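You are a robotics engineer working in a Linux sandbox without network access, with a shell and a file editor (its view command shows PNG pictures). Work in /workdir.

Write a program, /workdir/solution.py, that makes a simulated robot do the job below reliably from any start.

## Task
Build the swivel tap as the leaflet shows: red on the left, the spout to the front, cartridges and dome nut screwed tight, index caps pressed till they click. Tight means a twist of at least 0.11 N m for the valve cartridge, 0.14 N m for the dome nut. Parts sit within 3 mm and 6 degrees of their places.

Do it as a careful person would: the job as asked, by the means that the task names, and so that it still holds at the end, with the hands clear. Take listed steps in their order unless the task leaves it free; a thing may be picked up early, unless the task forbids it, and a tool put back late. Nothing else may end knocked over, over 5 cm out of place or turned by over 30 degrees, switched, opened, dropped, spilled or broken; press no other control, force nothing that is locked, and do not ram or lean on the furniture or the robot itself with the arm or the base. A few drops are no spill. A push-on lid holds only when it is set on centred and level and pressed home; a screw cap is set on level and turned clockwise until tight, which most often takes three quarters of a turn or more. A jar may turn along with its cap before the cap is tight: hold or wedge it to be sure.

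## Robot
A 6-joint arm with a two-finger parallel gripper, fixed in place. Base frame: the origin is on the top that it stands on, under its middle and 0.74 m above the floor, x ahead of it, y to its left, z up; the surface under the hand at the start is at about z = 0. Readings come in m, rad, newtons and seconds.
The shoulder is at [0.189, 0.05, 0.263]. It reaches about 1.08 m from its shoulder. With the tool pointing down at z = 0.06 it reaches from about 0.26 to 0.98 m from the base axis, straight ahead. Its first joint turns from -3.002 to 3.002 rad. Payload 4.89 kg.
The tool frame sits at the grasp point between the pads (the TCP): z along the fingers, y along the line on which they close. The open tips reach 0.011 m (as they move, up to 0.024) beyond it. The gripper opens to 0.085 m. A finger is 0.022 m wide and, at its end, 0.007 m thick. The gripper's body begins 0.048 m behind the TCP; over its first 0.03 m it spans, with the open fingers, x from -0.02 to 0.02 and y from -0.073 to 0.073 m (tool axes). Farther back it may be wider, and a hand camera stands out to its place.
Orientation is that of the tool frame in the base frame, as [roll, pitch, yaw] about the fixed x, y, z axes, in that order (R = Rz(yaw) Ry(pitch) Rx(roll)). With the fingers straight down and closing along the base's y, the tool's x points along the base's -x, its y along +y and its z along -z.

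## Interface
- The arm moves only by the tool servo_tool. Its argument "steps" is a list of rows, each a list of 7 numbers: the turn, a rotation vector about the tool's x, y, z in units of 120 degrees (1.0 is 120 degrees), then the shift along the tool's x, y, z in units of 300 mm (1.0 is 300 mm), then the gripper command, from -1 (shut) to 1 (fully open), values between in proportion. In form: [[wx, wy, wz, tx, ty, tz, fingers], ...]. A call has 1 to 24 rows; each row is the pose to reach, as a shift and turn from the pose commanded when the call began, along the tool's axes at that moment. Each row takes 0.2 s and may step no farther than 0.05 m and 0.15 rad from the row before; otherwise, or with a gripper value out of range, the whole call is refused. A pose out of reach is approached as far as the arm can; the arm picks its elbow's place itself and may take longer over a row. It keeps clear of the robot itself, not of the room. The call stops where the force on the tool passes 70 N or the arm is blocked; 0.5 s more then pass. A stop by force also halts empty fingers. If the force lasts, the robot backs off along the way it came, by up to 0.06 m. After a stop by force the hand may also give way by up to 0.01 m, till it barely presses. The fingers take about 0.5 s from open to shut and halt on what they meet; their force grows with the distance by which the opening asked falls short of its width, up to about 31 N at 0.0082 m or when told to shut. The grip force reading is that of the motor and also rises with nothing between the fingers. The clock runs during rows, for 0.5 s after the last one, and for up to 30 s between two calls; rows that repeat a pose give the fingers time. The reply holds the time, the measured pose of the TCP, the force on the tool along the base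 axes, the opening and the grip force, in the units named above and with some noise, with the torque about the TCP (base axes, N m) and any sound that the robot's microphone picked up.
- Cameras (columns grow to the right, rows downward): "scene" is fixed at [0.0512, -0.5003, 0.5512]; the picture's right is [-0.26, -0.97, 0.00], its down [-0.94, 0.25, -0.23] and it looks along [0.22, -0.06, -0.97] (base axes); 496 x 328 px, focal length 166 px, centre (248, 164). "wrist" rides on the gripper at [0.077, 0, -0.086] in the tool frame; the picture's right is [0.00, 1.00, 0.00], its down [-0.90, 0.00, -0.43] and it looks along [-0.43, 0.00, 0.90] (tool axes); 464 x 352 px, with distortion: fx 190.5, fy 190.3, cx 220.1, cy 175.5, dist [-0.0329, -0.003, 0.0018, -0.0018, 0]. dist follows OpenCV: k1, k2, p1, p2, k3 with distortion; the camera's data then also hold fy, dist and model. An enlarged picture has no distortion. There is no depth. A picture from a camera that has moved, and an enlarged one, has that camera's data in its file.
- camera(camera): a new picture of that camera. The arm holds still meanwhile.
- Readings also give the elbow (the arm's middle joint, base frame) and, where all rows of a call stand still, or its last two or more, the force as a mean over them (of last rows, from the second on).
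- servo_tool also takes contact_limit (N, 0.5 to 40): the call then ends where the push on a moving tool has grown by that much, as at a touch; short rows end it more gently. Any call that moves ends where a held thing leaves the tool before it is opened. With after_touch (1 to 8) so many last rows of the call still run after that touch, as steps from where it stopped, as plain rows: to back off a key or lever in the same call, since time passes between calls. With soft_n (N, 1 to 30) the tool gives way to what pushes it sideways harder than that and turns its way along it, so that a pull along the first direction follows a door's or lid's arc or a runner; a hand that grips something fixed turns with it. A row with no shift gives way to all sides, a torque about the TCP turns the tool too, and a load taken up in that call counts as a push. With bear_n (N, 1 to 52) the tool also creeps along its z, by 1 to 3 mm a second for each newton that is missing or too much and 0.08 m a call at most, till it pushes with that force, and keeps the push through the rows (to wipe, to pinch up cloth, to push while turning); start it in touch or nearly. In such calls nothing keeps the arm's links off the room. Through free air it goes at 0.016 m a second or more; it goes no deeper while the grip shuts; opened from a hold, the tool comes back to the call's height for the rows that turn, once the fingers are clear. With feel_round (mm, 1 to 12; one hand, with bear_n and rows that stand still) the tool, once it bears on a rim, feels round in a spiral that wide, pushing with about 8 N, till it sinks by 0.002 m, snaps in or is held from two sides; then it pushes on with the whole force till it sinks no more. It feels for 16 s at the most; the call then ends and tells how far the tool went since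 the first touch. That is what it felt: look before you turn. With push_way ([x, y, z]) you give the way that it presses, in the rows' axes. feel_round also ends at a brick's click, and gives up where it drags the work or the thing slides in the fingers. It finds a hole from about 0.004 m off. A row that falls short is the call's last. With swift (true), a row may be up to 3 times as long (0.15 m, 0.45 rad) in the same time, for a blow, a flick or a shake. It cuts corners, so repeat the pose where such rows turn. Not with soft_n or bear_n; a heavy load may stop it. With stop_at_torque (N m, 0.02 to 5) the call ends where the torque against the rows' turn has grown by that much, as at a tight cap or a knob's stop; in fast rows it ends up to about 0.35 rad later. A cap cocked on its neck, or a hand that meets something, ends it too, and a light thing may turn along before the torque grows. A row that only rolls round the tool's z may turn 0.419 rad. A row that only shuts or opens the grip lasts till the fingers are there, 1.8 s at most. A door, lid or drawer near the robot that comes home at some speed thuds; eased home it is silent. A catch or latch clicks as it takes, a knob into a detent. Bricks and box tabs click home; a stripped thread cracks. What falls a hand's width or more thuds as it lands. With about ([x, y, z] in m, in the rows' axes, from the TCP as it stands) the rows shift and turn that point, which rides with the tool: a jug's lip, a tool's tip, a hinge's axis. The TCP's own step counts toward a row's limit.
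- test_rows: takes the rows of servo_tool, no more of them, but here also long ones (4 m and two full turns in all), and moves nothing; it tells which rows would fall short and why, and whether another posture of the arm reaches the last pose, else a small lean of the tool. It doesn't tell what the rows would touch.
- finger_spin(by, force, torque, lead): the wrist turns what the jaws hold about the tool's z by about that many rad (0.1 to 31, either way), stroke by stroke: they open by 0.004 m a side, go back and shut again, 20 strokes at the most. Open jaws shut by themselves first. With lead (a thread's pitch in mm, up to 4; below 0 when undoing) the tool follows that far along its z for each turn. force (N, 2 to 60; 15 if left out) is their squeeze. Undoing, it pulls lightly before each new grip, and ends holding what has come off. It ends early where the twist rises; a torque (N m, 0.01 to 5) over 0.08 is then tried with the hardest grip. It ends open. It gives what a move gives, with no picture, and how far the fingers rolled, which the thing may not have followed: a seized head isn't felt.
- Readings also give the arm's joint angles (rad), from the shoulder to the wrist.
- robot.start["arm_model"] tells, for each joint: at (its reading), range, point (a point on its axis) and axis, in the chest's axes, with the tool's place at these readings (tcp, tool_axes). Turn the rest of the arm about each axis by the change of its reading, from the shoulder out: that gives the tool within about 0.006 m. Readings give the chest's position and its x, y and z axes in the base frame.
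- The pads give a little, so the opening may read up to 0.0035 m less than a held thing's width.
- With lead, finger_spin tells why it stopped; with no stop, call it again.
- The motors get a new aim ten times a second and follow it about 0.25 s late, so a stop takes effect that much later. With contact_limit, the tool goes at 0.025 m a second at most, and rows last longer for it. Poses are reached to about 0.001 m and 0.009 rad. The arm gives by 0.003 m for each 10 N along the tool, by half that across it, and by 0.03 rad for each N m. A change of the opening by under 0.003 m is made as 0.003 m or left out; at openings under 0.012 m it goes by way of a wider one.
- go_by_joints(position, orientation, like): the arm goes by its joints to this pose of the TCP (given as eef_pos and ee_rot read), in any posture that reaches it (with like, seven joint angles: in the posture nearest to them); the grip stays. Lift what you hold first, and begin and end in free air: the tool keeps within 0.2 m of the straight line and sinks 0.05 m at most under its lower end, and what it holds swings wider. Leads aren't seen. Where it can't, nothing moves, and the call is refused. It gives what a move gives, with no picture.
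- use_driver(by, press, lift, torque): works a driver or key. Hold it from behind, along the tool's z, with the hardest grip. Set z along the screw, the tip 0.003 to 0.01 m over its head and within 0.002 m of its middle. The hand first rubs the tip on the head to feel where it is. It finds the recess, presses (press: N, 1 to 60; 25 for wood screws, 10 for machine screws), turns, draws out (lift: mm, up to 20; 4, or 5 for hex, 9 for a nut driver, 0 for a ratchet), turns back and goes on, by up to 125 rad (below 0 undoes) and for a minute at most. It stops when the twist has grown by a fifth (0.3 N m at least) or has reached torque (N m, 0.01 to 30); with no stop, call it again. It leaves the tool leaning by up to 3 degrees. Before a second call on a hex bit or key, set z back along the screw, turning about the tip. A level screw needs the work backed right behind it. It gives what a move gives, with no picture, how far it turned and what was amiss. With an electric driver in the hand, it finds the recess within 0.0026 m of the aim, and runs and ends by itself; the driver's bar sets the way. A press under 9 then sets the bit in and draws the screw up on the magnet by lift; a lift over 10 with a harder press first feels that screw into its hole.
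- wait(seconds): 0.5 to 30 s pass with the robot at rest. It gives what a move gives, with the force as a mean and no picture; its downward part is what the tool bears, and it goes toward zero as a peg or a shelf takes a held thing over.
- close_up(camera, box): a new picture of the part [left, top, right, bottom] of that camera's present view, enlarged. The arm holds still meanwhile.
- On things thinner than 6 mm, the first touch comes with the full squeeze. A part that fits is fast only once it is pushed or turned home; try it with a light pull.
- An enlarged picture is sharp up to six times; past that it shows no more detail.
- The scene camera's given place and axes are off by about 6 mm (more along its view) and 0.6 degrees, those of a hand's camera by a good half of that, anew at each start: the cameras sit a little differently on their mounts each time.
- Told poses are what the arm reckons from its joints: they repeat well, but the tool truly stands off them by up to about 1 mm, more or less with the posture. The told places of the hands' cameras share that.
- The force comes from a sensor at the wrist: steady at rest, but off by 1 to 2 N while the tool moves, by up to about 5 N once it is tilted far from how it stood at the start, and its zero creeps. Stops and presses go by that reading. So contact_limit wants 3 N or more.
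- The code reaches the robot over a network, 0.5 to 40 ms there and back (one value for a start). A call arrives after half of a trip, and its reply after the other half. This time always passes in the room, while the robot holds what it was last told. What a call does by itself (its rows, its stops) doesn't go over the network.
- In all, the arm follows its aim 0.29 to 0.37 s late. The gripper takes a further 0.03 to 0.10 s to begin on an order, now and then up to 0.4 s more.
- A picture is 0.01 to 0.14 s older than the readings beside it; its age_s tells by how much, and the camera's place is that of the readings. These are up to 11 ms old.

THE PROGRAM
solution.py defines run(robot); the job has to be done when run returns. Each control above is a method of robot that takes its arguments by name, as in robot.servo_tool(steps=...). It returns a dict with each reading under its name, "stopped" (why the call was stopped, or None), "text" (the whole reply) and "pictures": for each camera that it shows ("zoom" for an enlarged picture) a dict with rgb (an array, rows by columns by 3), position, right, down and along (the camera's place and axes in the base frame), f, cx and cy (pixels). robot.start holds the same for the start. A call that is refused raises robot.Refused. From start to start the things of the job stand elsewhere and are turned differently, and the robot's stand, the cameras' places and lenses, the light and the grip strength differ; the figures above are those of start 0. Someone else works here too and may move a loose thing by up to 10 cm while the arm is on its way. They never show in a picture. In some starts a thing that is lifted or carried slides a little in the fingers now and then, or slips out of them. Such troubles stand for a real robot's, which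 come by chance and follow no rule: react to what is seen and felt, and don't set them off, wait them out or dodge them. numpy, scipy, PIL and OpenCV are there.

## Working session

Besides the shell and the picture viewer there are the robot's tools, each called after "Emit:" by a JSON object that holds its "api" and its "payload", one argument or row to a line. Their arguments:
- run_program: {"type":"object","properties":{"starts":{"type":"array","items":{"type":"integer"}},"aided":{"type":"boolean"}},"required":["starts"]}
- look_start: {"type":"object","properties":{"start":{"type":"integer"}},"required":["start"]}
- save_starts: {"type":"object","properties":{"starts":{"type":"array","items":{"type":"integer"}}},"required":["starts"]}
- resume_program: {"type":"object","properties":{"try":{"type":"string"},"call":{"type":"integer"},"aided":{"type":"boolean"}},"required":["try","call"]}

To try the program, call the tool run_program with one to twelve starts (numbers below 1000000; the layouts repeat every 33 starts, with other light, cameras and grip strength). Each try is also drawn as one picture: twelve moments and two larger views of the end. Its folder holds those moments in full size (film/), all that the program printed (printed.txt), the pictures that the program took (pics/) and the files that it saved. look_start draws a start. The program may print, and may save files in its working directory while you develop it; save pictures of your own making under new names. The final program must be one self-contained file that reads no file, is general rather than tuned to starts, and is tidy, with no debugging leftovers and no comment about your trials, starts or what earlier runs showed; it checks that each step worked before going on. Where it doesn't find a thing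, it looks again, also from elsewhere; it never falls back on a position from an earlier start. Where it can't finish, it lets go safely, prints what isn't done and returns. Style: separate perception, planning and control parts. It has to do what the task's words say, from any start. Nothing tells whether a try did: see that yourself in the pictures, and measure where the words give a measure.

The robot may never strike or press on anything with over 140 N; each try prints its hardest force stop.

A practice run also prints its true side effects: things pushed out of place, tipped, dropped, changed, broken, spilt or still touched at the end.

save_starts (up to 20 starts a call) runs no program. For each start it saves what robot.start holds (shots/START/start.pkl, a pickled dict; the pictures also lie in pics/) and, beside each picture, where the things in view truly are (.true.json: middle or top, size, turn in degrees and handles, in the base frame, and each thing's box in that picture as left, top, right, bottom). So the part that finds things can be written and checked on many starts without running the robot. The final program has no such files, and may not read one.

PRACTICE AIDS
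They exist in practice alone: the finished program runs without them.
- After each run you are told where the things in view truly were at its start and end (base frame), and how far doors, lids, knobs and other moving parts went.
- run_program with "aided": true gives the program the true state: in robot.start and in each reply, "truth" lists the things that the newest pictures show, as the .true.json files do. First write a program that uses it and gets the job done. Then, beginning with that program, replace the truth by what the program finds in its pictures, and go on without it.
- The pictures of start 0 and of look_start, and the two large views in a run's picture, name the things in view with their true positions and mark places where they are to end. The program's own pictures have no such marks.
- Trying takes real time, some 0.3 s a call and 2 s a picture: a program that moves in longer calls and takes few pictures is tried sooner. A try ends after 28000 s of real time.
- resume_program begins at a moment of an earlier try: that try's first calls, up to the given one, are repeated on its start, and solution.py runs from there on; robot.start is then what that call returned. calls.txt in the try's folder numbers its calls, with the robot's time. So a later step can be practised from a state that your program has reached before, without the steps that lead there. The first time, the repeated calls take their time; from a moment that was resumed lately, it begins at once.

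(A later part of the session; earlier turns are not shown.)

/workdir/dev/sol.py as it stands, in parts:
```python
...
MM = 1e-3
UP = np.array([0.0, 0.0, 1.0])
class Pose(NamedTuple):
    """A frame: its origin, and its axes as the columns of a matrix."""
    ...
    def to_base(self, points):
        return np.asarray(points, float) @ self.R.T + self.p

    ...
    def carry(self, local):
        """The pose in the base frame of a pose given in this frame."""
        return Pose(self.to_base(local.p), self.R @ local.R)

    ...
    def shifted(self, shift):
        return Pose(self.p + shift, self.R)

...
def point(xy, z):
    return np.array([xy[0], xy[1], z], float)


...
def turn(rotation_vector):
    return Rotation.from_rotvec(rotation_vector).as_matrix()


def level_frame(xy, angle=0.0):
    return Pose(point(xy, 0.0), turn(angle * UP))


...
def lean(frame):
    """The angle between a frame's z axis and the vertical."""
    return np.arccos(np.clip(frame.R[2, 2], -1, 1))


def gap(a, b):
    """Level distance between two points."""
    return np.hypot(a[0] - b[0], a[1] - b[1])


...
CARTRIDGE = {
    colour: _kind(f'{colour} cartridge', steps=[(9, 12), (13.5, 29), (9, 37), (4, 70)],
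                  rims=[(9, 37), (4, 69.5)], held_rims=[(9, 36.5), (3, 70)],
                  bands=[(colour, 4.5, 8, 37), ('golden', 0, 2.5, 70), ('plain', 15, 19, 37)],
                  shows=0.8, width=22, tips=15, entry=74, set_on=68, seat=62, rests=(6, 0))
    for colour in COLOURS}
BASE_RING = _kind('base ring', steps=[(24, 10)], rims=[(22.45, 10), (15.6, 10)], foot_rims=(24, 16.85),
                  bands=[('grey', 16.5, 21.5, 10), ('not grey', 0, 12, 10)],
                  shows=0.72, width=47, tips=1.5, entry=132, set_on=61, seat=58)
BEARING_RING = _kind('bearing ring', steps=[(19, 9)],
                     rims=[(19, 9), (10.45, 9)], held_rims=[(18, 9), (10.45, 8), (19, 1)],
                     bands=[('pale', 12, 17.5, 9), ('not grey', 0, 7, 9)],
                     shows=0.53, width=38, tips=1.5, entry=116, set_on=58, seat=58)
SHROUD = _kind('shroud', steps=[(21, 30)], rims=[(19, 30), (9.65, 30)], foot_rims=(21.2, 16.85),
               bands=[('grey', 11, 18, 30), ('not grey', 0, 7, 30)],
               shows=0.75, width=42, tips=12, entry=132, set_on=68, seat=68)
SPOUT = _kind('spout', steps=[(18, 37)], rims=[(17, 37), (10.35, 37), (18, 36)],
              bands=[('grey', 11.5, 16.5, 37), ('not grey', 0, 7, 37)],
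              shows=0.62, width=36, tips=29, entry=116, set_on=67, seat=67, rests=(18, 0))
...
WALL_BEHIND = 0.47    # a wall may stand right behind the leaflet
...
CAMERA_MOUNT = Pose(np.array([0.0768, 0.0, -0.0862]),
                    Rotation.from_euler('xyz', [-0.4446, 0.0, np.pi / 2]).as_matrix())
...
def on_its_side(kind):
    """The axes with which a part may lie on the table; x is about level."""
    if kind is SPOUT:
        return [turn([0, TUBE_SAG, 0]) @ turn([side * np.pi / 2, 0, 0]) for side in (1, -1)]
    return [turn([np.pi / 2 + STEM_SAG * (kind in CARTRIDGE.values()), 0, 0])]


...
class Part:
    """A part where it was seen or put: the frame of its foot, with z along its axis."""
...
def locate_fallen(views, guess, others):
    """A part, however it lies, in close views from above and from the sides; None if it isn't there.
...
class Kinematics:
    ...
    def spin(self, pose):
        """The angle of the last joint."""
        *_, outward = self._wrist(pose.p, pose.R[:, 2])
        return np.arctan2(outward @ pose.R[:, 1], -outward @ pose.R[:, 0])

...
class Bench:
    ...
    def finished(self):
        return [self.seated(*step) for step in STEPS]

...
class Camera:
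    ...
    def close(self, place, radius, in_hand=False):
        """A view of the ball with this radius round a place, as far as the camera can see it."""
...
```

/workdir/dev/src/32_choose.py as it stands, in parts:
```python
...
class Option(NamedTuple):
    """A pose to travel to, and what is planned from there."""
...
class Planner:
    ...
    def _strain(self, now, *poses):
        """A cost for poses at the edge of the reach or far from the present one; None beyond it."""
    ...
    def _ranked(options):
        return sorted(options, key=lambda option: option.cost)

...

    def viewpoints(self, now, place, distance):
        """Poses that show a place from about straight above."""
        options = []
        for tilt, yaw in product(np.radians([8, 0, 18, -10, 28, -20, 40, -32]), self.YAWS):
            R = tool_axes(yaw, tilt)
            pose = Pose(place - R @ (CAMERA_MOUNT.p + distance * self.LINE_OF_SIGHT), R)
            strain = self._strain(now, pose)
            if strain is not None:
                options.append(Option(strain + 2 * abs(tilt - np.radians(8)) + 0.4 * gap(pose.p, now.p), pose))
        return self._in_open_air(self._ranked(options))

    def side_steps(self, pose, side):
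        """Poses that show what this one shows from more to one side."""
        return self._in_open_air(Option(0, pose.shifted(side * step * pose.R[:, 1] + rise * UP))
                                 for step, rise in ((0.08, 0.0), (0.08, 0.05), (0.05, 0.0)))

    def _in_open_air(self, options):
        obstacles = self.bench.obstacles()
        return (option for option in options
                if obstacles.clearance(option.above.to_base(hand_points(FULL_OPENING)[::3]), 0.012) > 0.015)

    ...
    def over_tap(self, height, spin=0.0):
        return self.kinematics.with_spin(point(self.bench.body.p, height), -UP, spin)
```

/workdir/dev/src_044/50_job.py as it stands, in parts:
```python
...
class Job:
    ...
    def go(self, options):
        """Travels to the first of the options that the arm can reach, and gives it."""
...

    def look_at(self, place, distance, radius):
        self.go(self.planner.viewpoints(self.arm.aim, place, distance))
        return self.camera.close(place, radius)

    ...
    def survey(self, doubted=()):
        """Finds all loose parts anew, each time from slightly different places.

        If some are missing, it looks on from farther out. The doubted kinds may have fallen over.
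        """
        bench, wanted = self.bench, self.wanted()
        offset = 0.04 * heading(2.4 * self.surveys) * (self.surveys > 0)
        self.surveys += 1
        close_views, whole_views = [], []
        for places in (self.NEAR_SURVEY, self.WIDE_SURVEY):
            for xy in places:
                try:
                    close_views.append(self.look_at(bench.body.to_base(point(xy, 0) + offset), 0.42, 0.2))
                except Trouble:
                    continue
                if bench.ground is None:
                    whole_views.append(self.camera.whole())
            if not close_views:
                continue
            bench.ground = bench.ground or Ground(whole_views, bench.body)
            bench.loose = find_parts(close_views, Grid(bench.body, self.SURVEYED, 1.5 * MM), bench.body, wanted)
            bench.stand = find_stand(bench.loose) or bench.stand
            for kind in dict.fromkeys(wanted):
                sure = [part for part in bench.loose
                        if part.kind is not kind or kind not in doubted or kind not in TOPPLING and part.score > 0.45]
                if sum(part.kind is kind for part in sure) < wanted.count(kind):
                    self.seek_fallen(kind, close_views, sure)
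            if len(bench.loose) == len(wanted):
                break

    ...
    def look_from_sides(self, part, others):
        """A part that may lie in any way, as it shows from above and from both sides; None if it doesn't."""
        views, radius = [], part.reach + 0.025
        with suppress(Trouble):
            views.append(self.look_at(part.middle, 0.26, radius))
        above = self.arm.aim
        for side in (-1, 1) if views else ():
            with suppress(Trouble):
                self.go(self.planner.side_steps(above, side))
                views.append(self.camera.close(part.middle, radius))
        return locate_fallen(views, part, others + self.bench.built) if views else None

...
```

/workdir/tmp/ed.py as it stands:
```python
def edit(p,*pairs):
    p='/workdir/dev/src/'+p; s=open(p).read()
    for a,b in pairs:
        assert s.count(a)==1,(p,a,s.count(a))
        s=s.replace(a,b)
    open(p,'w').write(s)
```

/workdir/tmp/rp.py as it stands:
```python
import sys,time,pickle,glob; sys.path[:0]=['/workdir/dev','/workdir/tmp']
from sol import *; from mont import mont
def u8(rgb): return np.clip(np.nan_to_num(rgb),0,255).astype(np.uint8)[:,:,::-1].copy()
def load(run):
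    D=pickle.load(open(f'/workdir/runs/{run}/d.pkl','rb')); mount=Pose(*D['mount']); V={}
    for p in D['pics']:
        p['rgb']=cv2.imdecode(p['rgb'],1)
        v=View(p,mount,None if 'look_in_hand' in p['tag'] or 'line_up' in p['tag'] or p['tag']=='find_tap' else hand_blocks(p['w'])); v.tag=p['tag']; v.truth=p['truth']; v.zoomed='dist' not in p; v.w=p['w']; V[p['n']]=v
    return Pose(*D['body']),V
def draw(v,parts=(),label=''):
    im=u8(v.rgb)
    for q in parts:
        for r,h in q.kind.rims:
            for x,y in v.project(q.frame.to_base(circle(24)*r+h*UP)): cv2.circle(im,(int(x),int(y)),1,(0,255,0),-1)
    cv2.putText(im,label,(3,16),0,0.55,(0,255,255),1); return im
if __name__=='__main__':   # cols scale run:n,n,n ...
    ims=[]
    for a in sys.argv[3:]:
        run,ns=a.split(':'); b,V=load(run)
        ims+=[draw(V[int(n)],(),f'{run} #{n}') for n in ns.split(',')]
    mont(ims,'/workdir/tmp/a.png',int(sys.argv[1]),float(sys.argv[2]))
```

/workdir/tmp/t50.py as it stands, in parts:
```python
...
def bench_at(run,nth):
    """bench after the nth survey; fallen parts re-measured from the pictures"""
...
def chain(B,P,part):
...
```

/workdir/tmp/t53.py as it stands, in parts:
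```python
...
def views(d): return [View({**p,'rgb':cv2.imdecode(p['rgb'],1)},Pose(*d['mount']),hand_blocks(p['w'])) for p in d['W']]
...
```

```bash
cd /workdir/tmp; cat > t73.py <<'EOF'
from t50 import *
def with_wall(B,P): P.kinematics.wall=B.body.carry(level_frame((0,WALL_BEHIND)))
for run in ('045_start74','045_start79','045_start80','045_start85'):
    for r in (0.0,0.065):
        B,P,V=bench_at(run,0); with_wall(B,P); P.kinematics.LINK_RADIUS=r
        part=next(p for p in B.loose if p.kind is SPOUT)
        L=[l for l in open(f'/workdir/runs/{run}/log.txt') if 'fallen' in l and '-> <spout' in l]
        if L:
            vs=[v for v in V.values() if v.tag.endswith('seek_fallen/look_from_sides')][:3]
            m=re.search(r'-> <spout \[(.*?)\] lean (\S+) yaw (\S+)',L[0]); g=Part(SPOUT,Pose(np.array(eval(m[1]))*MM,turn(np.radians(float(m[3]))*UP)@on_its_side(SPOUT)[0]))
            f=locate_fallen(vs,g,[])
            if f: part.frame=f.frame
        B.loose=[p for p in B.loose if p.kind not in (*CARTRIDGE.values(),BASE_RING,BEARING_RING,SHROUD)]; B.built=B.finished()[:7]
        print(run,r,round(np.degrees(lean(part.frame))),chain(B,P,part))
EOF
python3 t73.py; sed -n 1,30p t68.py
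```

```text
045_start74 0.0 90 2s lay(57 opts, cost 7.3, hand tilt 10, w 19 open 33) down tilt 17 d 208 stand(106 opts, cost 3.3, hand tilt 45, w 36 open 50) down tilt 46 d 34 fit(22 opts, cost 0.0, hand tilt 8, w 36 open 50)
045_start74 0.065 90 2s lay(57 opts, cost 7.3, hand tilt 10, w 19 open 33) down tilt 17 d 208 stand(106 opts, cost 3.3, hand tilt 45, w 36 open 50) down tilt 46 d 34 fit(20 opts, cost 0.0, hand tilt 8, w 36 open 50)
045_start79 0.0 0 0s stand(6 opts, cost 2.7, hand tilt 30, w 36 open 50) down tilt 31 d 290 fit(22 opts, cost 0.0, hand tilt 8, w 36 open 50)
045_start79 0.065 0 0s stand(6 opts, cost 2.7, hand tilt 30, w 36 open 50) down tilt 31 d 290 fit(22 opts, cost 0.0, hand tilt 8, w 36 open 50)
045_start80 0.0 0 0s fit(21 opts, cost 0.0, hand tilt 0, w 36 open 50)
045_start80 0.065 0 0s fit(21 opts, cost 0.0, hand tilt 0, w 36 open 50)
045_start85 0.0 8 0s fit(20 opts, cost 0.0, hand tilt 8, w 36 open 50)
045_start85 0.065 8 0s fit(20 opts, cost 0.0, hand tilt 8, w 36 open 50)
from t50 import *
run=sys.argv[1]
B,P,V=bench_at(run,0)
for kind in (CAP['blue'],NUT,HANDLE):
    n=[k for k,_ in STEPS].index(kind)+(kind in (HANDLE,SHROUD)); B.built=B.finished()[:n]; print(run,kind.name)
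    for y in -np.arange(0.09,0.2,0.02):
        s=''
        for x in np.arange(0,0.1,0.02):
            p=Part(kind,level_frame(B.body.to_base((x,y,0)))); B.loose=[p]
            g=next(P._free_grips(P.over_tap(0.2),p,B.obstacles(apart_from=p),USES),None)
            s+='.' if not g else 'F' if g.grip.use=='fit' else 's'
        print('%.2f'%y,s,flush=True)
```

```bash
cd /workdir; f(){ grep -v '^        <' | sed 's/^ *//' | grep -v '^#.*servo_ [0-9]*  \[.*[0-9] $' | grep -v '^go #.*\] > 0.[01]s' | grep -v '^!! \(pick\|fetch\|set_on\)\|^look_from_sides\|^pick\|^make_room\|^fetch\|^recover\|^let_go' | cut -c1-235; }; awk '/build spout/{f=1} /build handle/{f=0} f' runs/045_start74/log.txt | f | head -44; grep -A1 "1 .*w .* [0-9.]* *$" runs/045_start74/log.txt | grep -B1 "did not close" | cut -c1-150
```

```text
build spout middle
grasp <spout [1031.4, 2.4, 17.9] lean 91.8 yaw -174.6 s 0.70>
!! go there is no way to get there
fallen 2 guess <spout [1031.4, 2.4, 17.9] lean 91.8 yaw -174.6 s 0.70> -> <spout [1033.1, 2.6, 16.7] lean 89.9 yaw -175.9 s 0.71> centre [974.1, -32.2, 21.8] [([0.971, -0.036, 0.015], 10.0, 90)]
go #271  -> <opt 7.29 [975.1, -31.3, 120.6] <grip lay 33.0 tilt 86>> 0.0s
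#278 640s servo_ 9 {'contact_limit': 6} [975.3, -31.3, 53.6] F [-0.1, -0.1, 0.3] w 33.2 0.0 
#279 642s servo_ 4 {'contact_limit': 6} [975.3, -31.4, 43.7] F [0.4, -0.2, 0.6] w 33.2 0.1 
!! grasp the fingers did not close on the spout as they should
survey 
seek_fallen spout  
!! go there is no way to get there
fallen 2 guess <spout [1032.2, 4.7, 18.0] lean 90.0 yaw -174.0 s 0.59> -> <spout [1033.6, 3.3, 16.7] lean 89.7 yaw -176.4 s 0.71> centre [974.4, -31.0, 22.7] [([0.972, -0.035, 0.015], 9.0, 90)]
grasp <spout [1033.6, 3.3, 16.7] lean 89.7 yaw -176.4 s 0.71>
!! go there is no way to get there
fallen 2 guess <spout [1033.6, 3.3, 16.7] lean 89.7 yaw -176.4 s 0.71> -> <spout [1033.5, 3.5, 16.8] lean 89.8 yaw -176.0 s 0.71> centre [974.4, -31.3, 20.4] [([0.972, -0.035, 0.015], 9.0, 90)]
go #314  -> <opt 7.53 [975.4, -30.4, 120.6] <grip lay 33.0 tilt 86>> 0.0s
#317 708s servo_ 9 {'contact_limit': 6} [975.7, -30.7, 52.0] F [-0.1, 0.0, 0.0] w 32.8 0.2 
#322 714s servo_ 4 {'contact_limit': 6} [976.4, -29.9, 42.2] F [0.3, 0.2, 0.4] w 32.8 0.1 
!! grasp the fingers did not close on the spout as they should
survey 
seek_fallen spout  
#347 refused row 16, 17, 18, 19, 20, 21, 22, 23, 24 (row 16: joint 3 at its end (1 is at the shoulder); short by 0.01 m and
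#348 refused row 18, 19, 20, 21, 22, 23, 24 (row 18: joint 3 at its end (1 is at the shoulder); short by 0.011 m and 0.0 ra
!! go there is no way to get there
fallen 2 guess <spout [1032.2, 4.7, 18.0] lean 90.0 yaw -174.0 s 0.64> -> <spout [1032.5, 4.9, 21.3] lean 97.2 yaw -174.5 s 0.69> centre [974.1, -31.1, 21.0] [([0.972, -0.034, 0.015], 9.0, 90)]
grasp <spout [1032.5, 4.9, 21.3] lean 97.2 yaw -174.5 s 0.69>
#355 refused row 16, 17, 18, 19, 20, 21, 22, 23, 24 (row 16: joint 3 at its end (1 is at the shoulder); short by 0.012 m an
#356 refused row 18, 19, 20, 21, 22, 23, 24 (row 18: joint 3 at its end (1 is at the shoulder); short by 0.012 m and 0.0 ra
!! go there is no way to get there
fallen 2 guess <spout [1032.5, 4.9, 21.3] lean 97.2 yaw -174.5 s 0.69> -> <spout [1032.7, 5.0, 20.9] lean 96.6 yaw -174.5 s 0.69> centre [974.3, -31.0, 21.1] [([0.972, -0.034, 0.015], 9.0, 90)]
go #361  -> <opt 7.69 [971.7, -32.2, 121.4] <grip lay 33.0 tilt 84>> 0.0s
#364 787s servo_ 9 {'contact_limit': 6} [971.6, -32.3, 50.3] F [0.2, -0.3, -0.1] w 32.8 0.0 
#365 788s servo_ 4 {'contact_limit': 6} [971.5, -32.2, 40.8] F [0.3, -0.6, 0.3] w 32.8 0.2 
#367 792s servo_ 5 {'contact_limit': 15} [971.5, -31.7, 80.6] F [0.3, -0.2, -2.3] w 17.6 37.7 
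set_down
go #370  -> <opt 0.00 [806.8, -159.4, 128.2] > 0.3s
#371 800s servo_ 10 {'contact_limit': 5} [806.8, -159.5, 53.7] F [0.1, 0.0, -1.2] w 17.6 38.0 
#372 802s servo_ 24 {'contact_limit': 4} [807.1, -160.1, 48.3] F [-1.0, 0.2, 4.3] w 0.0 30.9 stopped in row 8: the force on the tool changed by as much as was asked; the commanded pose now lies on the row's line, as far alo
grasp <spout [873.4, -130.2, 18.7] lean 90.0 yaw 180.0 s 1.00>
fallen 3 guess <spout [873.4, -130.2, 18.7] lean 90.0 yaw 180.0 s 1.00> -> <spout [877.4, -135.2, 16.9] lean 90.0 yaw 178.9 s 0.69> centre [815.3, -164.6, 15.4] [([0.813, -0.167, 0.015], 3.0, 90)]
go #385  -> <opt 3.38 [876.1, -188.3, 119.7] <grip stand 50.0 tilt 45>> 0.0s
#390 831s servo_ 11 {'contact_limit': 6} [875.9, -188.2, 36.3] F [0.2, -0.5, -0.7] w 50.0 0.0 
#391 833s servo_ 4 {'contact_limit': 6} [876.0, -188.3, 26.9] F [0.5, -0.9, -0.4] w 50.0 0.1 
#393 836s servo_ 5 {'contact_limit': 15} [876.3, -188.8, 66.8] F [0.4, -0.4, -3.2] w 36.0 38.2 
      #280 643s servo_ 1  [975.9, -31.6, 48.1] F [-2.6, 0.0, 8.3] w 0.0 27.7 
        !! grasp the fingers did not close on the spout as they should
--
      #323 716s servo_ 1  [977.0, -30.5, 48.0] F [-0.8, -0.3, 9.3] w 0.0 27.6 
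        !! grasp the fingers did not close on the spout as they should
```

```bash
cd /workdir/tmp; cat > t74.py <<'EOF'
import re,glob,numpy as np
rows={}
for f in sorted(glob.glob('/workdir/runs/0[2-4]*/log.txt')):
    for l in open(f):
        m=re.search(r'fallen (\d) guess .*-> <(spout|red cartridge|blue cartridge) \[.*?\] lean (\S+) yaw (\S+) s (\S+)> centre (\[.*?\]) \[\((\[.*?\]), (\S+), (\d+)\)',l)
        if m:
            c=np.array(eval(m[6])); t=np.array(eval(m[7]))*1e3
            rows.setdefault((m[2].split()[-1],f.split('/')[3],tuple(np.round(t/5))),[]).append((int(m[1]),float(m[3]),int(m[9]),t[2],*(c-t),float(m[5])))
for k,v in rows.items():
    v=np.array(v); print(k[0],k[1],'n',len(v),'views',v[:,0].min(),'lean %.0f/%d z %.0f'%(v[:,1].mean(),v[0,2],v[0,3]),'dxy %.1f dz %.1f..%.1f s %.2f'%(np.hypot(v[:,4],v[:,5]).max(),v[:,6].min(),v[:,6].max(),v[:,7].mean()))
EOF
python3 t74.py | sort | cut -c1-100
```

```text
cartridge 026_start1 n 7 views 3.0 lean 68/0 z 15 dxy 475.2 dz 11.4..23.4 s 0.78
cartridge 026_start11 n 1 views 3.0 lean 96/0 z 15 dxy 131.7 dz -5.2..-5.2 s 0.83
cartridge 026_start11 n 3 views 3.0 lean 65/0 z 15 dxy 169.9 dz -5.9..22.7 s 0.78
cartridge 026_start15 n 20 views 3.0 lean 92/0 z 15 dxy 489.9 dz -6.9..35.7 s 0.77
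cartridge 026_start18 n 14 views 3.0 lean 80/0 z 15 dxy 397.4 dz -3.7..23.9 s 0.81
cartridge 026_start3 n 14 views 2.0 lean 83/0 z 15 dxy 520.3 dz -6.7..35.7 s 0.78
cartridge 026_start6 n 1 views 3.0 lean 97/0 z 15 dxy 36.1 dz -6.0..-6.0 s 0.84
cartridge 026_start6 n 3 views 3.0 lean 97/0 z 15 dxy 244.0 dz -5.9..-5.6 s 0.83
cartridge 026_start6 n 5 views 3.0 lean 97/0 z 15 dxy 511.3 dz -5.7..12.6 s 0.82
cartridge 027_start11 n 1 views 3.0 lean 99/99 z 10 dxy 0.4 dz 1.0..1.0 s 0.79
cartridge 027_start11 n 2 views 3.0 lean 88/90 z 29 dxy 0.7 dz -1.7..-1.6 s 0.78
cartridge 027_start11 n 3 views 3.0 lean 101/0 z 97 dxy 175.3 dz -86.3..-86.2 s 0.80
cartridge 027_start13 n 1 views 3.0 lean 0/0 z 97 dxy 388.9 dz -59.2..-59.2 s 0.65
cartridge 027_start13 n 1 views 3.0 lean 100/99 z 10 dxy 0.4 dz 0.9..0.9 s 0.82
cartridge 027_start13 n 2 views 3.0 lean 100/99 z 10 dxy 0.4 dz 0.8..0.9 s 0.80
cartridge 027_start15 n 1 views 3.0 lean 0/0 z 53 dxy 0.7 dz -2.6..-2.6 s 0.75
cartridge 027_start15 n 3 views 2.0 lean 100/0 z 97 dxy 291.3 dz -86.1..-85.9 s 0.78
cartridge 027_start18 n 1 views 2.0 lean 99/99 z 10 dxy 0.7 dz 0.9..0.9 s 0.81
cartridge 027_start18 n 1 views 3.0 lean 0/0 z 35 dxy 0.7 dz -0.4..-0.4 s 0.70
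cartridge 027_start18 n 2 views 3.0 lean 0/0 z 97 dxy 283.4 dz -59.0..-58.4 s 0.65
cartridge 027_start18 n 2 views 3.0 lean 101/99 z 10 dxy 0.6 dz 0.7..0.8 s 0.76
cartridge 027_start18 n 2 views 3.0 lean 101/99 z 10 dxy 1.7 dz 0.8..0.9 s 0.81
cartridge 027_start18 n 2 views 3.0 lean 105/108 z 24 dxy 1.9 dz -0.5..-0.3 s 0.78
cartridge 027_start2 n 1 views 3.0 lean 0/0 z 97 dxy 319.3 dz -46.4..-46.4 s 0.61
cartridge 027_start2 n 2 views 3.0 lean 87/89 z 14 dxy 0.5 dz -0.8..-0.1 s 0.81
cartridge 027_start3 n 1 views 2.0 lean 2/0 z 41 dxy 0.7 dz -4.4..-4.4 s 0.74
cartridge 027_start3 n 3 views 3.0 lean 101/0 z 97 dxy 354.7 dz -86.4..-86.1 s 0.77
cartridge 028_start41 n 1 views 2.0 lean 2/0 z 41 dxy 1.3 dz -2.7..-2.7 s 0.77
cartridge 031_start66 n 1 views 2.0 lean 2/0 z 41 dxy 0.5 dz -5.9..-5.9 s 0.67
cartridge 031_start66 n 1 views 3.0 lean 100/99 z 10 dxy 1.0 dz 0.8..0.8 s 0.76
cartridge 031_start66 n 2 views 3.0 lean 100/0 z 6 dxy 18.5 dz 4.9..4.9 s 0.78
cartridge 031_start71 n 1 views 3.0 lean 0/0 z 53 dxy 0.9 dz -1.9..-1.9 s 0.73
cartridge 031_start71 n 1 views 3.0 lean 100/99 z 10 dxy 0.1 dz 0.9..0.9 s 0.80
cartridge 031_start71 n 2 views 3.0 lean 100/99 z 10 dxy 0.9 dz 0.8..0.9 s 0.80
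cartridge 031_start73 n 1 views 3.0 lean 100/99 z 10 dxy 1.7 dz 0.9..0.9 s 0.80
cartridge 031_start73 n 2 views 3.0 lean 102/99 z 10 dxy 1.0 dz 0.6..0.9 s 0.80
cartridge 031_start78 n 1 views 3.0 lean 0/0 z 35 dxy 0.4 dz -0.5..-0.5 s 0.70
cartridge 032_start68 n 2 views 3.0 lean 1/0 z 53 dxy 0.7 dz -3.9..-2.9 s 0.65
cartridge 032_start71 n 1 views 3.0 lean 0/0 z 35 dxy 0.6 dz -0.1..-0.1 s 0.63
cartridge 032_start71 n 1 views 3.0 lean 0/0 z 53 dxy 1.1 dz -1.9..-1.9 s 0.72
cartridge 032_start73 n 18 views 3.0 lean 101/99 z 10 dxy 1.3 dz 0.4..2.1 s 0.78
cartridge 032_start76 n 1 views 3.0 lean 99/99 z 10 dxy 1.1 dz 1.1..1.1 s 0.83
cartridge 032_start76 n 2 views 3.0 lean 99/99 z 28 dxy 0.3 dz -1.5..-0.5 s 0.82
cartridge 032_start78 n 1 views 3.0 lean 100/99 z 10 dxy 0.2 dz 0.9..0.9 s 0.82
cartridge 032_start78 n 2 views 3.0 lean 99/99 z 10 dxy 0.4 dz 1.1..1.2 s 0.81
cartridge 042_start47 n 1 views 3.0 lean 0/0 z 35 dxy 1.0 dz -0.5..-0.5 s 0.64
cartridge 042_start52 n 1 views 3.0 lean 0/0 z 35 dxy 0.8 dz -0.5..-0.5 s 0.64
spout 026_start1 n 1 views 3.0 lean 22/16 z 35 dxy 3.1 dz -5.1..-5.1 s 0.65
spout 026_start1 n 1 views 3.0 lean 5/2 z 52 dxy 1.5 dz -4.8..-4.8 s 0.63
spout 026_start11 n 1 views 3.0 lean 10/8 z 25 dxy 1.7 dz -4.8..-4.8 s 0.68
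spout 026_start11 n 1 views 3.0 lean 19/19 z 61 dxy 1.6 dz -2.7..-2.7 s 0.64
spout 026_start15 n 1 views 2.0 lean 85/90 z 14 dxy 3.3 dz -4.9..-4.9 s 0.69
spout 026_start15 n 1 views 3.0 lean 90/90 z 14 dxy 2.2 dz -1.2..-1.2 s 0.68
spout 026_start15 n 1 views 3.0 lean 91/90 z 14 dxy 3.0 dz 0.2..0.2 s 0.62
spout 026_start15 n 1 views 3.0 lean 91/90 z 15 dxy 2.9 dz -1.5..-1.5 s 0.64
spout 026_start15 n 2 views 3.0 lean 174/178 z 26 dxy 1.8 dz 3.1..3.6 s 0.59
spout 026_start18 n 1 views 2.0 lean 91/90 z 14 dxy 3.1 dz -4.6..-4.6 s 0.70
spout 026_start18 n 1 views 3.0 lean 88/90 z 15 dxy 2.4 dz 0.1..0.1 s 0.70
spout 026_start18 n 1 views 3.0 lean 91/90 z 14 dxy 3.0 dz 0.4..0.4 s 0.69
spout 026_start18 n 4 views 3.0 lean 88/90 z 24 dxy 1.8 dz -0.9..-0.3 s 0.66
spout 026_start3 n 2 views 2.0 lean 91/90 z 24 dxy 2.9 dz -3.5..-3.3 s 0.68
spout 026_start6 n 2 views 3.0 lean 89/90 z 24 dxy 3.3 dz -1.8..-1.2 s 0.66
spout 027_start11 n 1 views 2.0 lean 96/90 z 15 dxy 2.4 dz -0.8..-0.8 s 0.65
spout 027_start11 n 1 views 3.0 lean 90/90 z 15 dxy 3.5 dz 1.9..1.9 s 0.70
spout 027_start11 n 2 views 3.0 lean 90/94 z 24 dxy 3.5 dz -0.9..-0.3 s 0.66
spout 027_start13 n 1 views 3.0 lean 6/1 z 32 dxy 0.7 dz -5.0..-5.0 s 0.63
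spout 027_start15 n 1 views 3.0 lean 90/90 z 14 dxy 3.7 dz 2.2..2.2 s 0.64
spout 027_start15 n 2 views 3.0 lean 89/90 z 24 dxy 5.2 dz -0.7..-0.2 s 0.65
spout 027_start18 n 2 views 3.0 lean 19/15 z 34 dxy 1.8 dz -4.3..-2.2 s 0.61
spout 027_start2 n 1 views 2.0 lean 90/90 z 14 dxy 2.0 dz -1.1..-1.1 s 0.67
spout 027_start2 n 2 views 3.0 lean 90/90 z 29 dxy 2.5 dz -2.4..-1.7 s 0.68
spout 027_start3 n 1 views 3.0 lean 22/16 z 35 dxy 2.9 dz -4.3..-4.3 s 0.64
spout 028_start41 n 2 views 3.0 lean 90/90 z 15 dxy 4.7 dz 0.5..1.0 s 0.68
spout 028_start41 n 4 views 2.0 lean 93/92 z 15 dxy 5.0 dz -0.5..8.2 s 0.68
spout 031_start73 n 3 views 3.0 lean 61/49 z 26 dxy 5.5 dz -3.5..-1.6 s 0.54
spout 031_start75 n 1 views 3.0 lean 22/16 z 35 dxy 1.1 dz -2.9..-2.9 s 0.64
spout 032_start76 n 2 views 3.0 lean 90/90 z 14 dxy 2.8 dz -0.2..-0.1 s 0.68
spout 042_start50 n 18 views 3.0 lean 31/26 z 48 dxy 3.8 dz -5.2..-2.5 s 0.66
spout 042_start52 n 1 views 3.0 lean 12/8 z 25 dxy 0.8 dz -4.4..-4.4 s 0.64
spout 043_start50 n 1 views 3.0 lean 10/8 z 25 dxy 1.6 dz -3.3..-3.3 s 0.64
spout 043_start50 n 1 views 3.0 lean 31/26 z 48 dxy 3.5 dz -4.1..-4.1 s 0.67
spout 045_start74 n 1 views 3.0 lean 90/90 z 15 dxy 3.3 dz 0.4..0.4 s 0.69
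spout 045_start74 n 6 views 2.0 lean 92/92 z 15 dxy 4.9 dz 5.4..7.7 s 0.70
spout 045_start77 n 1 views 2.0 lean 97/90 z 14 dxy 3.5 dz 0.8..0.8 s 0.68
spout 045_start77 n 1 views 3.0 lean 11/8 z 25 dxy 0.4 dz -3.6..-3.6 s 0.62
spout 045_start77 n 2 views 3.0 lean 90/90 z 15 dxy 3.0 dz 1.1..1.5 s 0.69
```

```bash
cd /workdir/tmp; python3 - <<'EOF'
from ed import edit
edit('32_choose.py',
('''    def viewpoints(self, now, place, distance):
        """Poses that show a place from about straight above."""
        options = []
''','''    def viewpoints(self, now, place, distance, taken=()):
        """Poses that show a place from about straight above, and from other sides than the views taken."""
        options, obstacles = [], self.bench.obstacles()
'''),
('''            strain = self._strain(now, pose)
            if strain is not None:
                options.append(Option(strain + 2 * abs(tilt - np.radians(8)) + 0.4 * gap(pose.p, now.p), pose))
        return self._in_open_air(self._ranked(options))

    def side_steps(self, pose, side):
        """Poses that show what this one shows from more to one side."""
        return self._in_open_air(Option(0, pose.shifted(side * step * pose.R[:, 1] + rise * UP))
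                                 for step, rise in ((0.08, 0.0), (0.08, 0.05), (0.05, 0.0)))

    def _in_open_air(self, options):
        obstacles = self.bench.obstacles()
        return (option for option in options
''','''            strain = self._strain(now, pose)
            if strain is not None and all(gap(pose.to_base(CAMERA_MOUNT.p), view.camera.p) > (0.07, 0.12, 0.12)[k]
                                          for k, view in enumerate(taken)):
                options.append(Option(strain + 2 * abs(tilt - np.radians(8)) + 0.4 * gap(pose.p, now.p), pose))
        return (option for option in self._ranked(options)
'''))
edit('32_choose.py',
('''            if strain is not None and all(gap(pose.to_base(CAMERA_MOUNT.p), view.camera.p) > (0.07, 0.12, 0.12)[k]
                                          for k, view in enumerate(taken)):
''','''            eye = pose.to_base(CAMERA_MOUNT.p)
            if strain is not None and all(gap(eye, view.camera.p) > 0.07 * (k + 1) for k, view in enumerate(taken)):
'''))
edit('50_job.py',
('''    def look_at(self, place, distance, radius):
        self.go(self.planner.viewpoints(self.arm.aim, place, distance))
''','''    def look_at(self, place, distance, radius, taken=()):
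        self.go(self.planner.viewpoints(self.arm.aim, place, distance, taken))
'''),
('''        views, radius = [], part.reach + 0.025
        with suppress(Trouble):
            views.append(self.look_at(part.middle, 0.26, radius))
        above = self.arm.aim
        for side in (-1, 1) if views else ():
            with suppress(Trouble):
                self.go(self.planner.side_steps(above, side))
                views.append(self.camera.close(part.middle, radius))
''','''        views = []
        with suppress(Trouble):
            for _ in range(3):
                views.append(self.look_at(part.middle, 0.26, part.reach + 0.025, views))
'''))
EOF
cd ..; dev/build.sh; cd tmp; cat > t75.py <<'EOF'
from t50 import *
from types import SimpleNamespace as N
np.set_printoptions(precision=3,suppress=True,linewidth=200)
for run,places in (('045_start74',[(0.974,-0.032),(1.04,0.0),(0.3,0.0),(0.55,0.15),(0.55,-0.17)]),('045_start79',[(0.185,-0.157),(0.541,-0.336),(0.25,0.1)])):
    B,P,V=bench_at(run,0); P.kinematics.wall=B.body.carry(level_frame((0,WALL_BEHIND))); B.built=B.finished()[:7]
    for xy in places:
        now=P.over_tap(0.25); taken=[]; out=[]
        for _ in range(3):
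            o=next(P.viewpoints(now,point(xy,0.015),0.26,taken),None)
            if o is None: break
            now=o.above; eye=now.to_base(CAMERA_MOUNT.p); taken.append(N(camera=N(p=eye))); out.append((np.round((eye[:2]-xy)*1e3).tolist(),round(np.degrees(P.kinematics.spin(now))),round(now.p[2],2)))
        print(run,xy,out)
EOF
python3 t75.py
```

```text
2254 ../solution.py
045_start74 (0.974, -0.032) [([-0.0, -0.0], 119, np.float64(0.18)), ([-63.0, -63.0], 113, np.float64(0.15)), ([-45.0, 77.0], -121, np.float64(0.15))]
045_start74 (1.04, 0.0) [([-32.0, -32.0], 120, np.float64(0.17)), ([-63.0, 63.0], -137, np.float64(0.15)), ([-69.0, -119.0], 95, np.float64(0.12))]
045_start74 (0.3, 0.0) [([0.0, -0.0], -13, np.float64(0.18)), ([86.0, -23.0], -8, np.float64(0.15)), ([0.0, 89.0], -68, np.float64(0.15))]
045_start74 (0.55, 0.15) [([0.0, -0.0], 26, np.float64(0.18)), ([-69.0, 40.0], 33, np.float64(0.19)), ([21.0, -77.0], -107, np.float64(0.19))]
045_start74 (0.55, -0.17) [([0.0, -0.0], -3, np.float64(0.18)), ([-69.0, 40.0], -4, np.float64(0.19)), ([77.0, 21.0], 134, np.float64(0.19))]
045_start79 (0.185, -0.157) [([44.0, -12.0], -41, np.float64(0.17)), ([23.0, -86.0], -7, np.float64(0.15)), ([63.0, 63.0], -69, np.float64(0.15))]
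045_start79 (0.541, -0.336) [([0.0, 0.0], -41, np.float64(0.18)), ([-77.0, 21.0], -35, np.float64(0.19)), ([69.0, 40.0], 105, np.float64(0.19))]
045_start79 (0.25, 0.1) [([44.0, -12.0], 2, np.float64(0.17)), ([0.0, 45.0], -58, np.float64(0.17)), ([138.0, -0.0], -3, np.float64(0.12))]
```

```bash
cd /workdir; ls dev dev/src tmp | head -150; wc -l dev/src/*.py; diff -r dev/src dev/src_044 | head -250
```

```text
dev:
build.sh
collect.py
exp1.py
exp_all.py
exp_drop.py
exp_fall.py
exp_flip.py
exp_round.py
exp_spin.py
inject.py
lib0.py
mkresume.py
probe.py
sol.py
src
src_021
src_028
src_032
src_044
tail.py
trace.py
vis0.py

dev/src:
00_head.py
10_kit.py
20_view.py
22_rims.py
24_parts.py
30_plan.py
32_choose.py
40_control.py
50_job.py

tmp:
a.png
b.png
cal1.py
cal2.py
data.py
ed.py
f_022_start8.pkl
f_025_start1.pkl
f_025_start12.pkl
f_025_start16.pkl
f_025_start17.pkl
f_025_start5.pkl
f_025_start7.pkl
f_025_start9.pkl
g1.py
g2.py
g3.py
g_025_start1.pkl
g_025_start12.pkl
g_025_start16.pkl
g_025_start17.pkl
g_025_start5.pkl
g_025_start7.pkl
g_025_start9.pkl
ground.pkl
h1.py
lay.py
lg.sh
lh.py
lk.py
m_scene0.png
m_scene1.png
m_wrist0.png
m_wrist1.png
mont.py
o1
o2
prop.pkl
rp.py
showpk.py
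sm.sh
stand.py
surv.pkl
t1.py
t10.py
t2.py
t20.py
t21.py
t22.py
t23.py
t24.py
t25.py
t26.py
t27.py
t28.py
t29.py
t3.py
t30.py
t31.py
t32.py
t33.py
t34.py
t35.py
t36.py
t37.py
t38.py
t39.py
t4.py
t40.py
t41.py
t42.py
t43.py
t44.py
t45.py
t46.py
t47.py
t48.py
t49.py
t5.py
t50.py
t51.py
t52.py
t53.py
t54.py
t55.py
t56.py
t57.py
t58.py
t6.py
t60.py
t61.py
t62.py
t63.py
t64.py
t65.py
t66.py
t67.py
t68.py
t7.py
t70.py
t71.py
t72.py
t73.py
t74.py
t75.py
t8.py
t9.py
t_body.py
t_cal.py
up.pkl
v1.py
v2.py
v3.py
   100 dev/src/00_head.py
   211 dev/src/10_kit.py
   160 dev/src/20_view.py
   249 dev/src/22_rims.py
   347 dev/src/24_parts.py
   201 dev/src/30_plan.py
   313 dev/src/32_choose.py
   179 dev/src/40_control.py
   494 dev/src/50_job.py
  2254 total
diff -r dev/src/30_plan.py dev/src_044/30_plan.py
15c15
<     LINK_RADIUS = 0.065
---
>     JOINT_ROOM = 0.09    # from a joint's middle to a wall
52,72d51
<     def _posture(self, pose):
<         """The arm's swing, and where the elbow and the forearm's end lie in its plane."""
<         swing, end, _ = self._wrist(pose.p, pose.R[:, 2])
<         span = np.linalg.norm(end)
<         cosine = (self.upper_arm ** 2 + span ** 2 - self.forearm ** 2) / (2 * self.upper_arm * span)
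<         return swing, self.upper_arm * heading(bearing(end) + np.arccos(np.clip(cosine, -1, 1)))[:2], end
< 
<     def _corners(self, pose):
<         """The corners of the arm's middle line: across the elbow, down the forearm, and across to the wrist."""
<         swing, elbow, end = self._posture(pose)
<         elbow, end = self.shoulder + np.array([elbow, end]) @ [heading(swing), UP]
<         aside = self.side_offset * heading(swing + np.pi / 2)
<         return np.array([elbow + aside, elbow, end, end + aside, pose.p - self.hand_length * pose.R[:, 2]])
< 
<     def underside(self, pose):
<         """Points spread over the lower side of the forearm and the wrist."""
<         corners = self._corners(pose)
<         middles = np.linspace(corners[1:-1], corners[2:], 6).reshape(-1, 1, 3)
<         ball = np.concatenate([circle(8) * np.cos(dip) - np.sin(dip) * UP for dip in (0.0, 0.7, 1.3)])
<         return (middles + self.LINK_RADIUS * ball).reshape(-1, 3)
< 
74a54
>         swing, end, _ = self._wrist(pose.p, pose.R[:, 2])
77,79c57,60
<         _, elbow, end = self._posture(pose)
<         slack = min(self.upper_arm + self.forearm - 0.008 - np.linalg.norm(end), end[0] - 0.135,
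<                     elbow[0] + self.ELBOW_BACK)
---
>         span = np.linalg.norm(end)
>         cosine = (self.upper_arm ** 2 + span ** 2 - self.forearm ** 2) / (2 * self.upper_arm * span)
>         elbow = self.upper_arm * np.cos(bearing(end) + np.arccos(np.clip(cosine, -1, 1)))
>         slack = min(self.upper_arm + self.forearm - 0.008 - span, end[0] - 0.135, elbow + self.ELBOW_BACK)
82c63,65
<         return min(slack, -self.wall.to_local(self._corners(pose))[:, 1].max() - self.LINK_RADIUS - 0.025)
---
>         corners = [(ahead, aside, 0) for ahead in (elbow, end[0]) for aside in (0, self.side_offset)]
>         joints = [*level_frame(self.shoulder, swing).to_base(corners), pose.p - self.hand_length * pose.R[:, 2]]
>         return min(slack, -self.wall.to_local(joints)[:, 1].max() - self.JOINT_ROOM)
diff -r dev/src/32_choose.py dev/src_044/32_choose.py
85,87c85,87
<     def viewpoints(self, now, place, distance, taken=()):
<         """Poses that show a place from about straight above, and from other sides than the views taken."""
<         options, obstacles = [], self.bench.obstacles()
---
>     def viewpoints(self, now, place, distance):
>         """Poses that show a place from about straight above."""
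>         options = []
92,93c92
<             eye = pose.to_base(CAMERA_MOUNT.p)
<             if strain is not None and all(gap(eye, view.camera.p) > 0.07 * (k + 1) for k, view in enumerate(taken)):
---
>             if strain is not None:
95c94,103
<         return (option for option in self._ranked(options)
---
>         return self._in_open_air(self._ranked(options))
> 
>     def side_steps(self, pose, side):
>         """Poses that show what this one shows from more to one side."""
>         return self._in_open_air(Option(0, pose.shifted(side * step * pose.R[:, 1] + rise * UP))
>                                  for step, rise in ((0.08, 0.0), (0.08, 0.05), (0.05, 0.0)))
> 
>     def _in_open_air(self, options):
>         obstacles = self.bench.obstacles()
>         return (option for option in options
191c199
<             if strain is None or lowest < 0.5 * MM or obstacles.clearance(self.kinematics.underside(pose)) < 0:
---
>             if strain is None or lowest < 0.5 * MM:
279d286
<                         or obstacles.clearance(self.kinematics.underside(pose)) < 0
diff -r dev/src/50_job.py dev/src_044/50_job.py
138,139c138,139
<     def look_at(self, place, distance, radius, taken=()):
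<         self.go(self.planner.viewpoints(self.arm.aim, place, distance, taken))
---
>     def look_at(self, place, distance, radius):
>         self.go(self.planner.viewpoints(self.arm.aim, place, distance))
223c223
<         views = []
---
>         views, radius = [], part.reach + 0.025
225,226c225,230
<             for _ in range(3):
<                 views.append(self.look_at(part.middle, 0.26, part.reach + 0.025, views))
---
>             views.append(self.look_at(part.middle, 0.26, radius))
>         above = self.arm.aim
>         for side in (-1, 1) if views else ():
>             with suppress(Trouble):
>                 self.go(self.planner.side_steps(above, side))
>                 views.append(self.camera.close(part.middle, radius))
```

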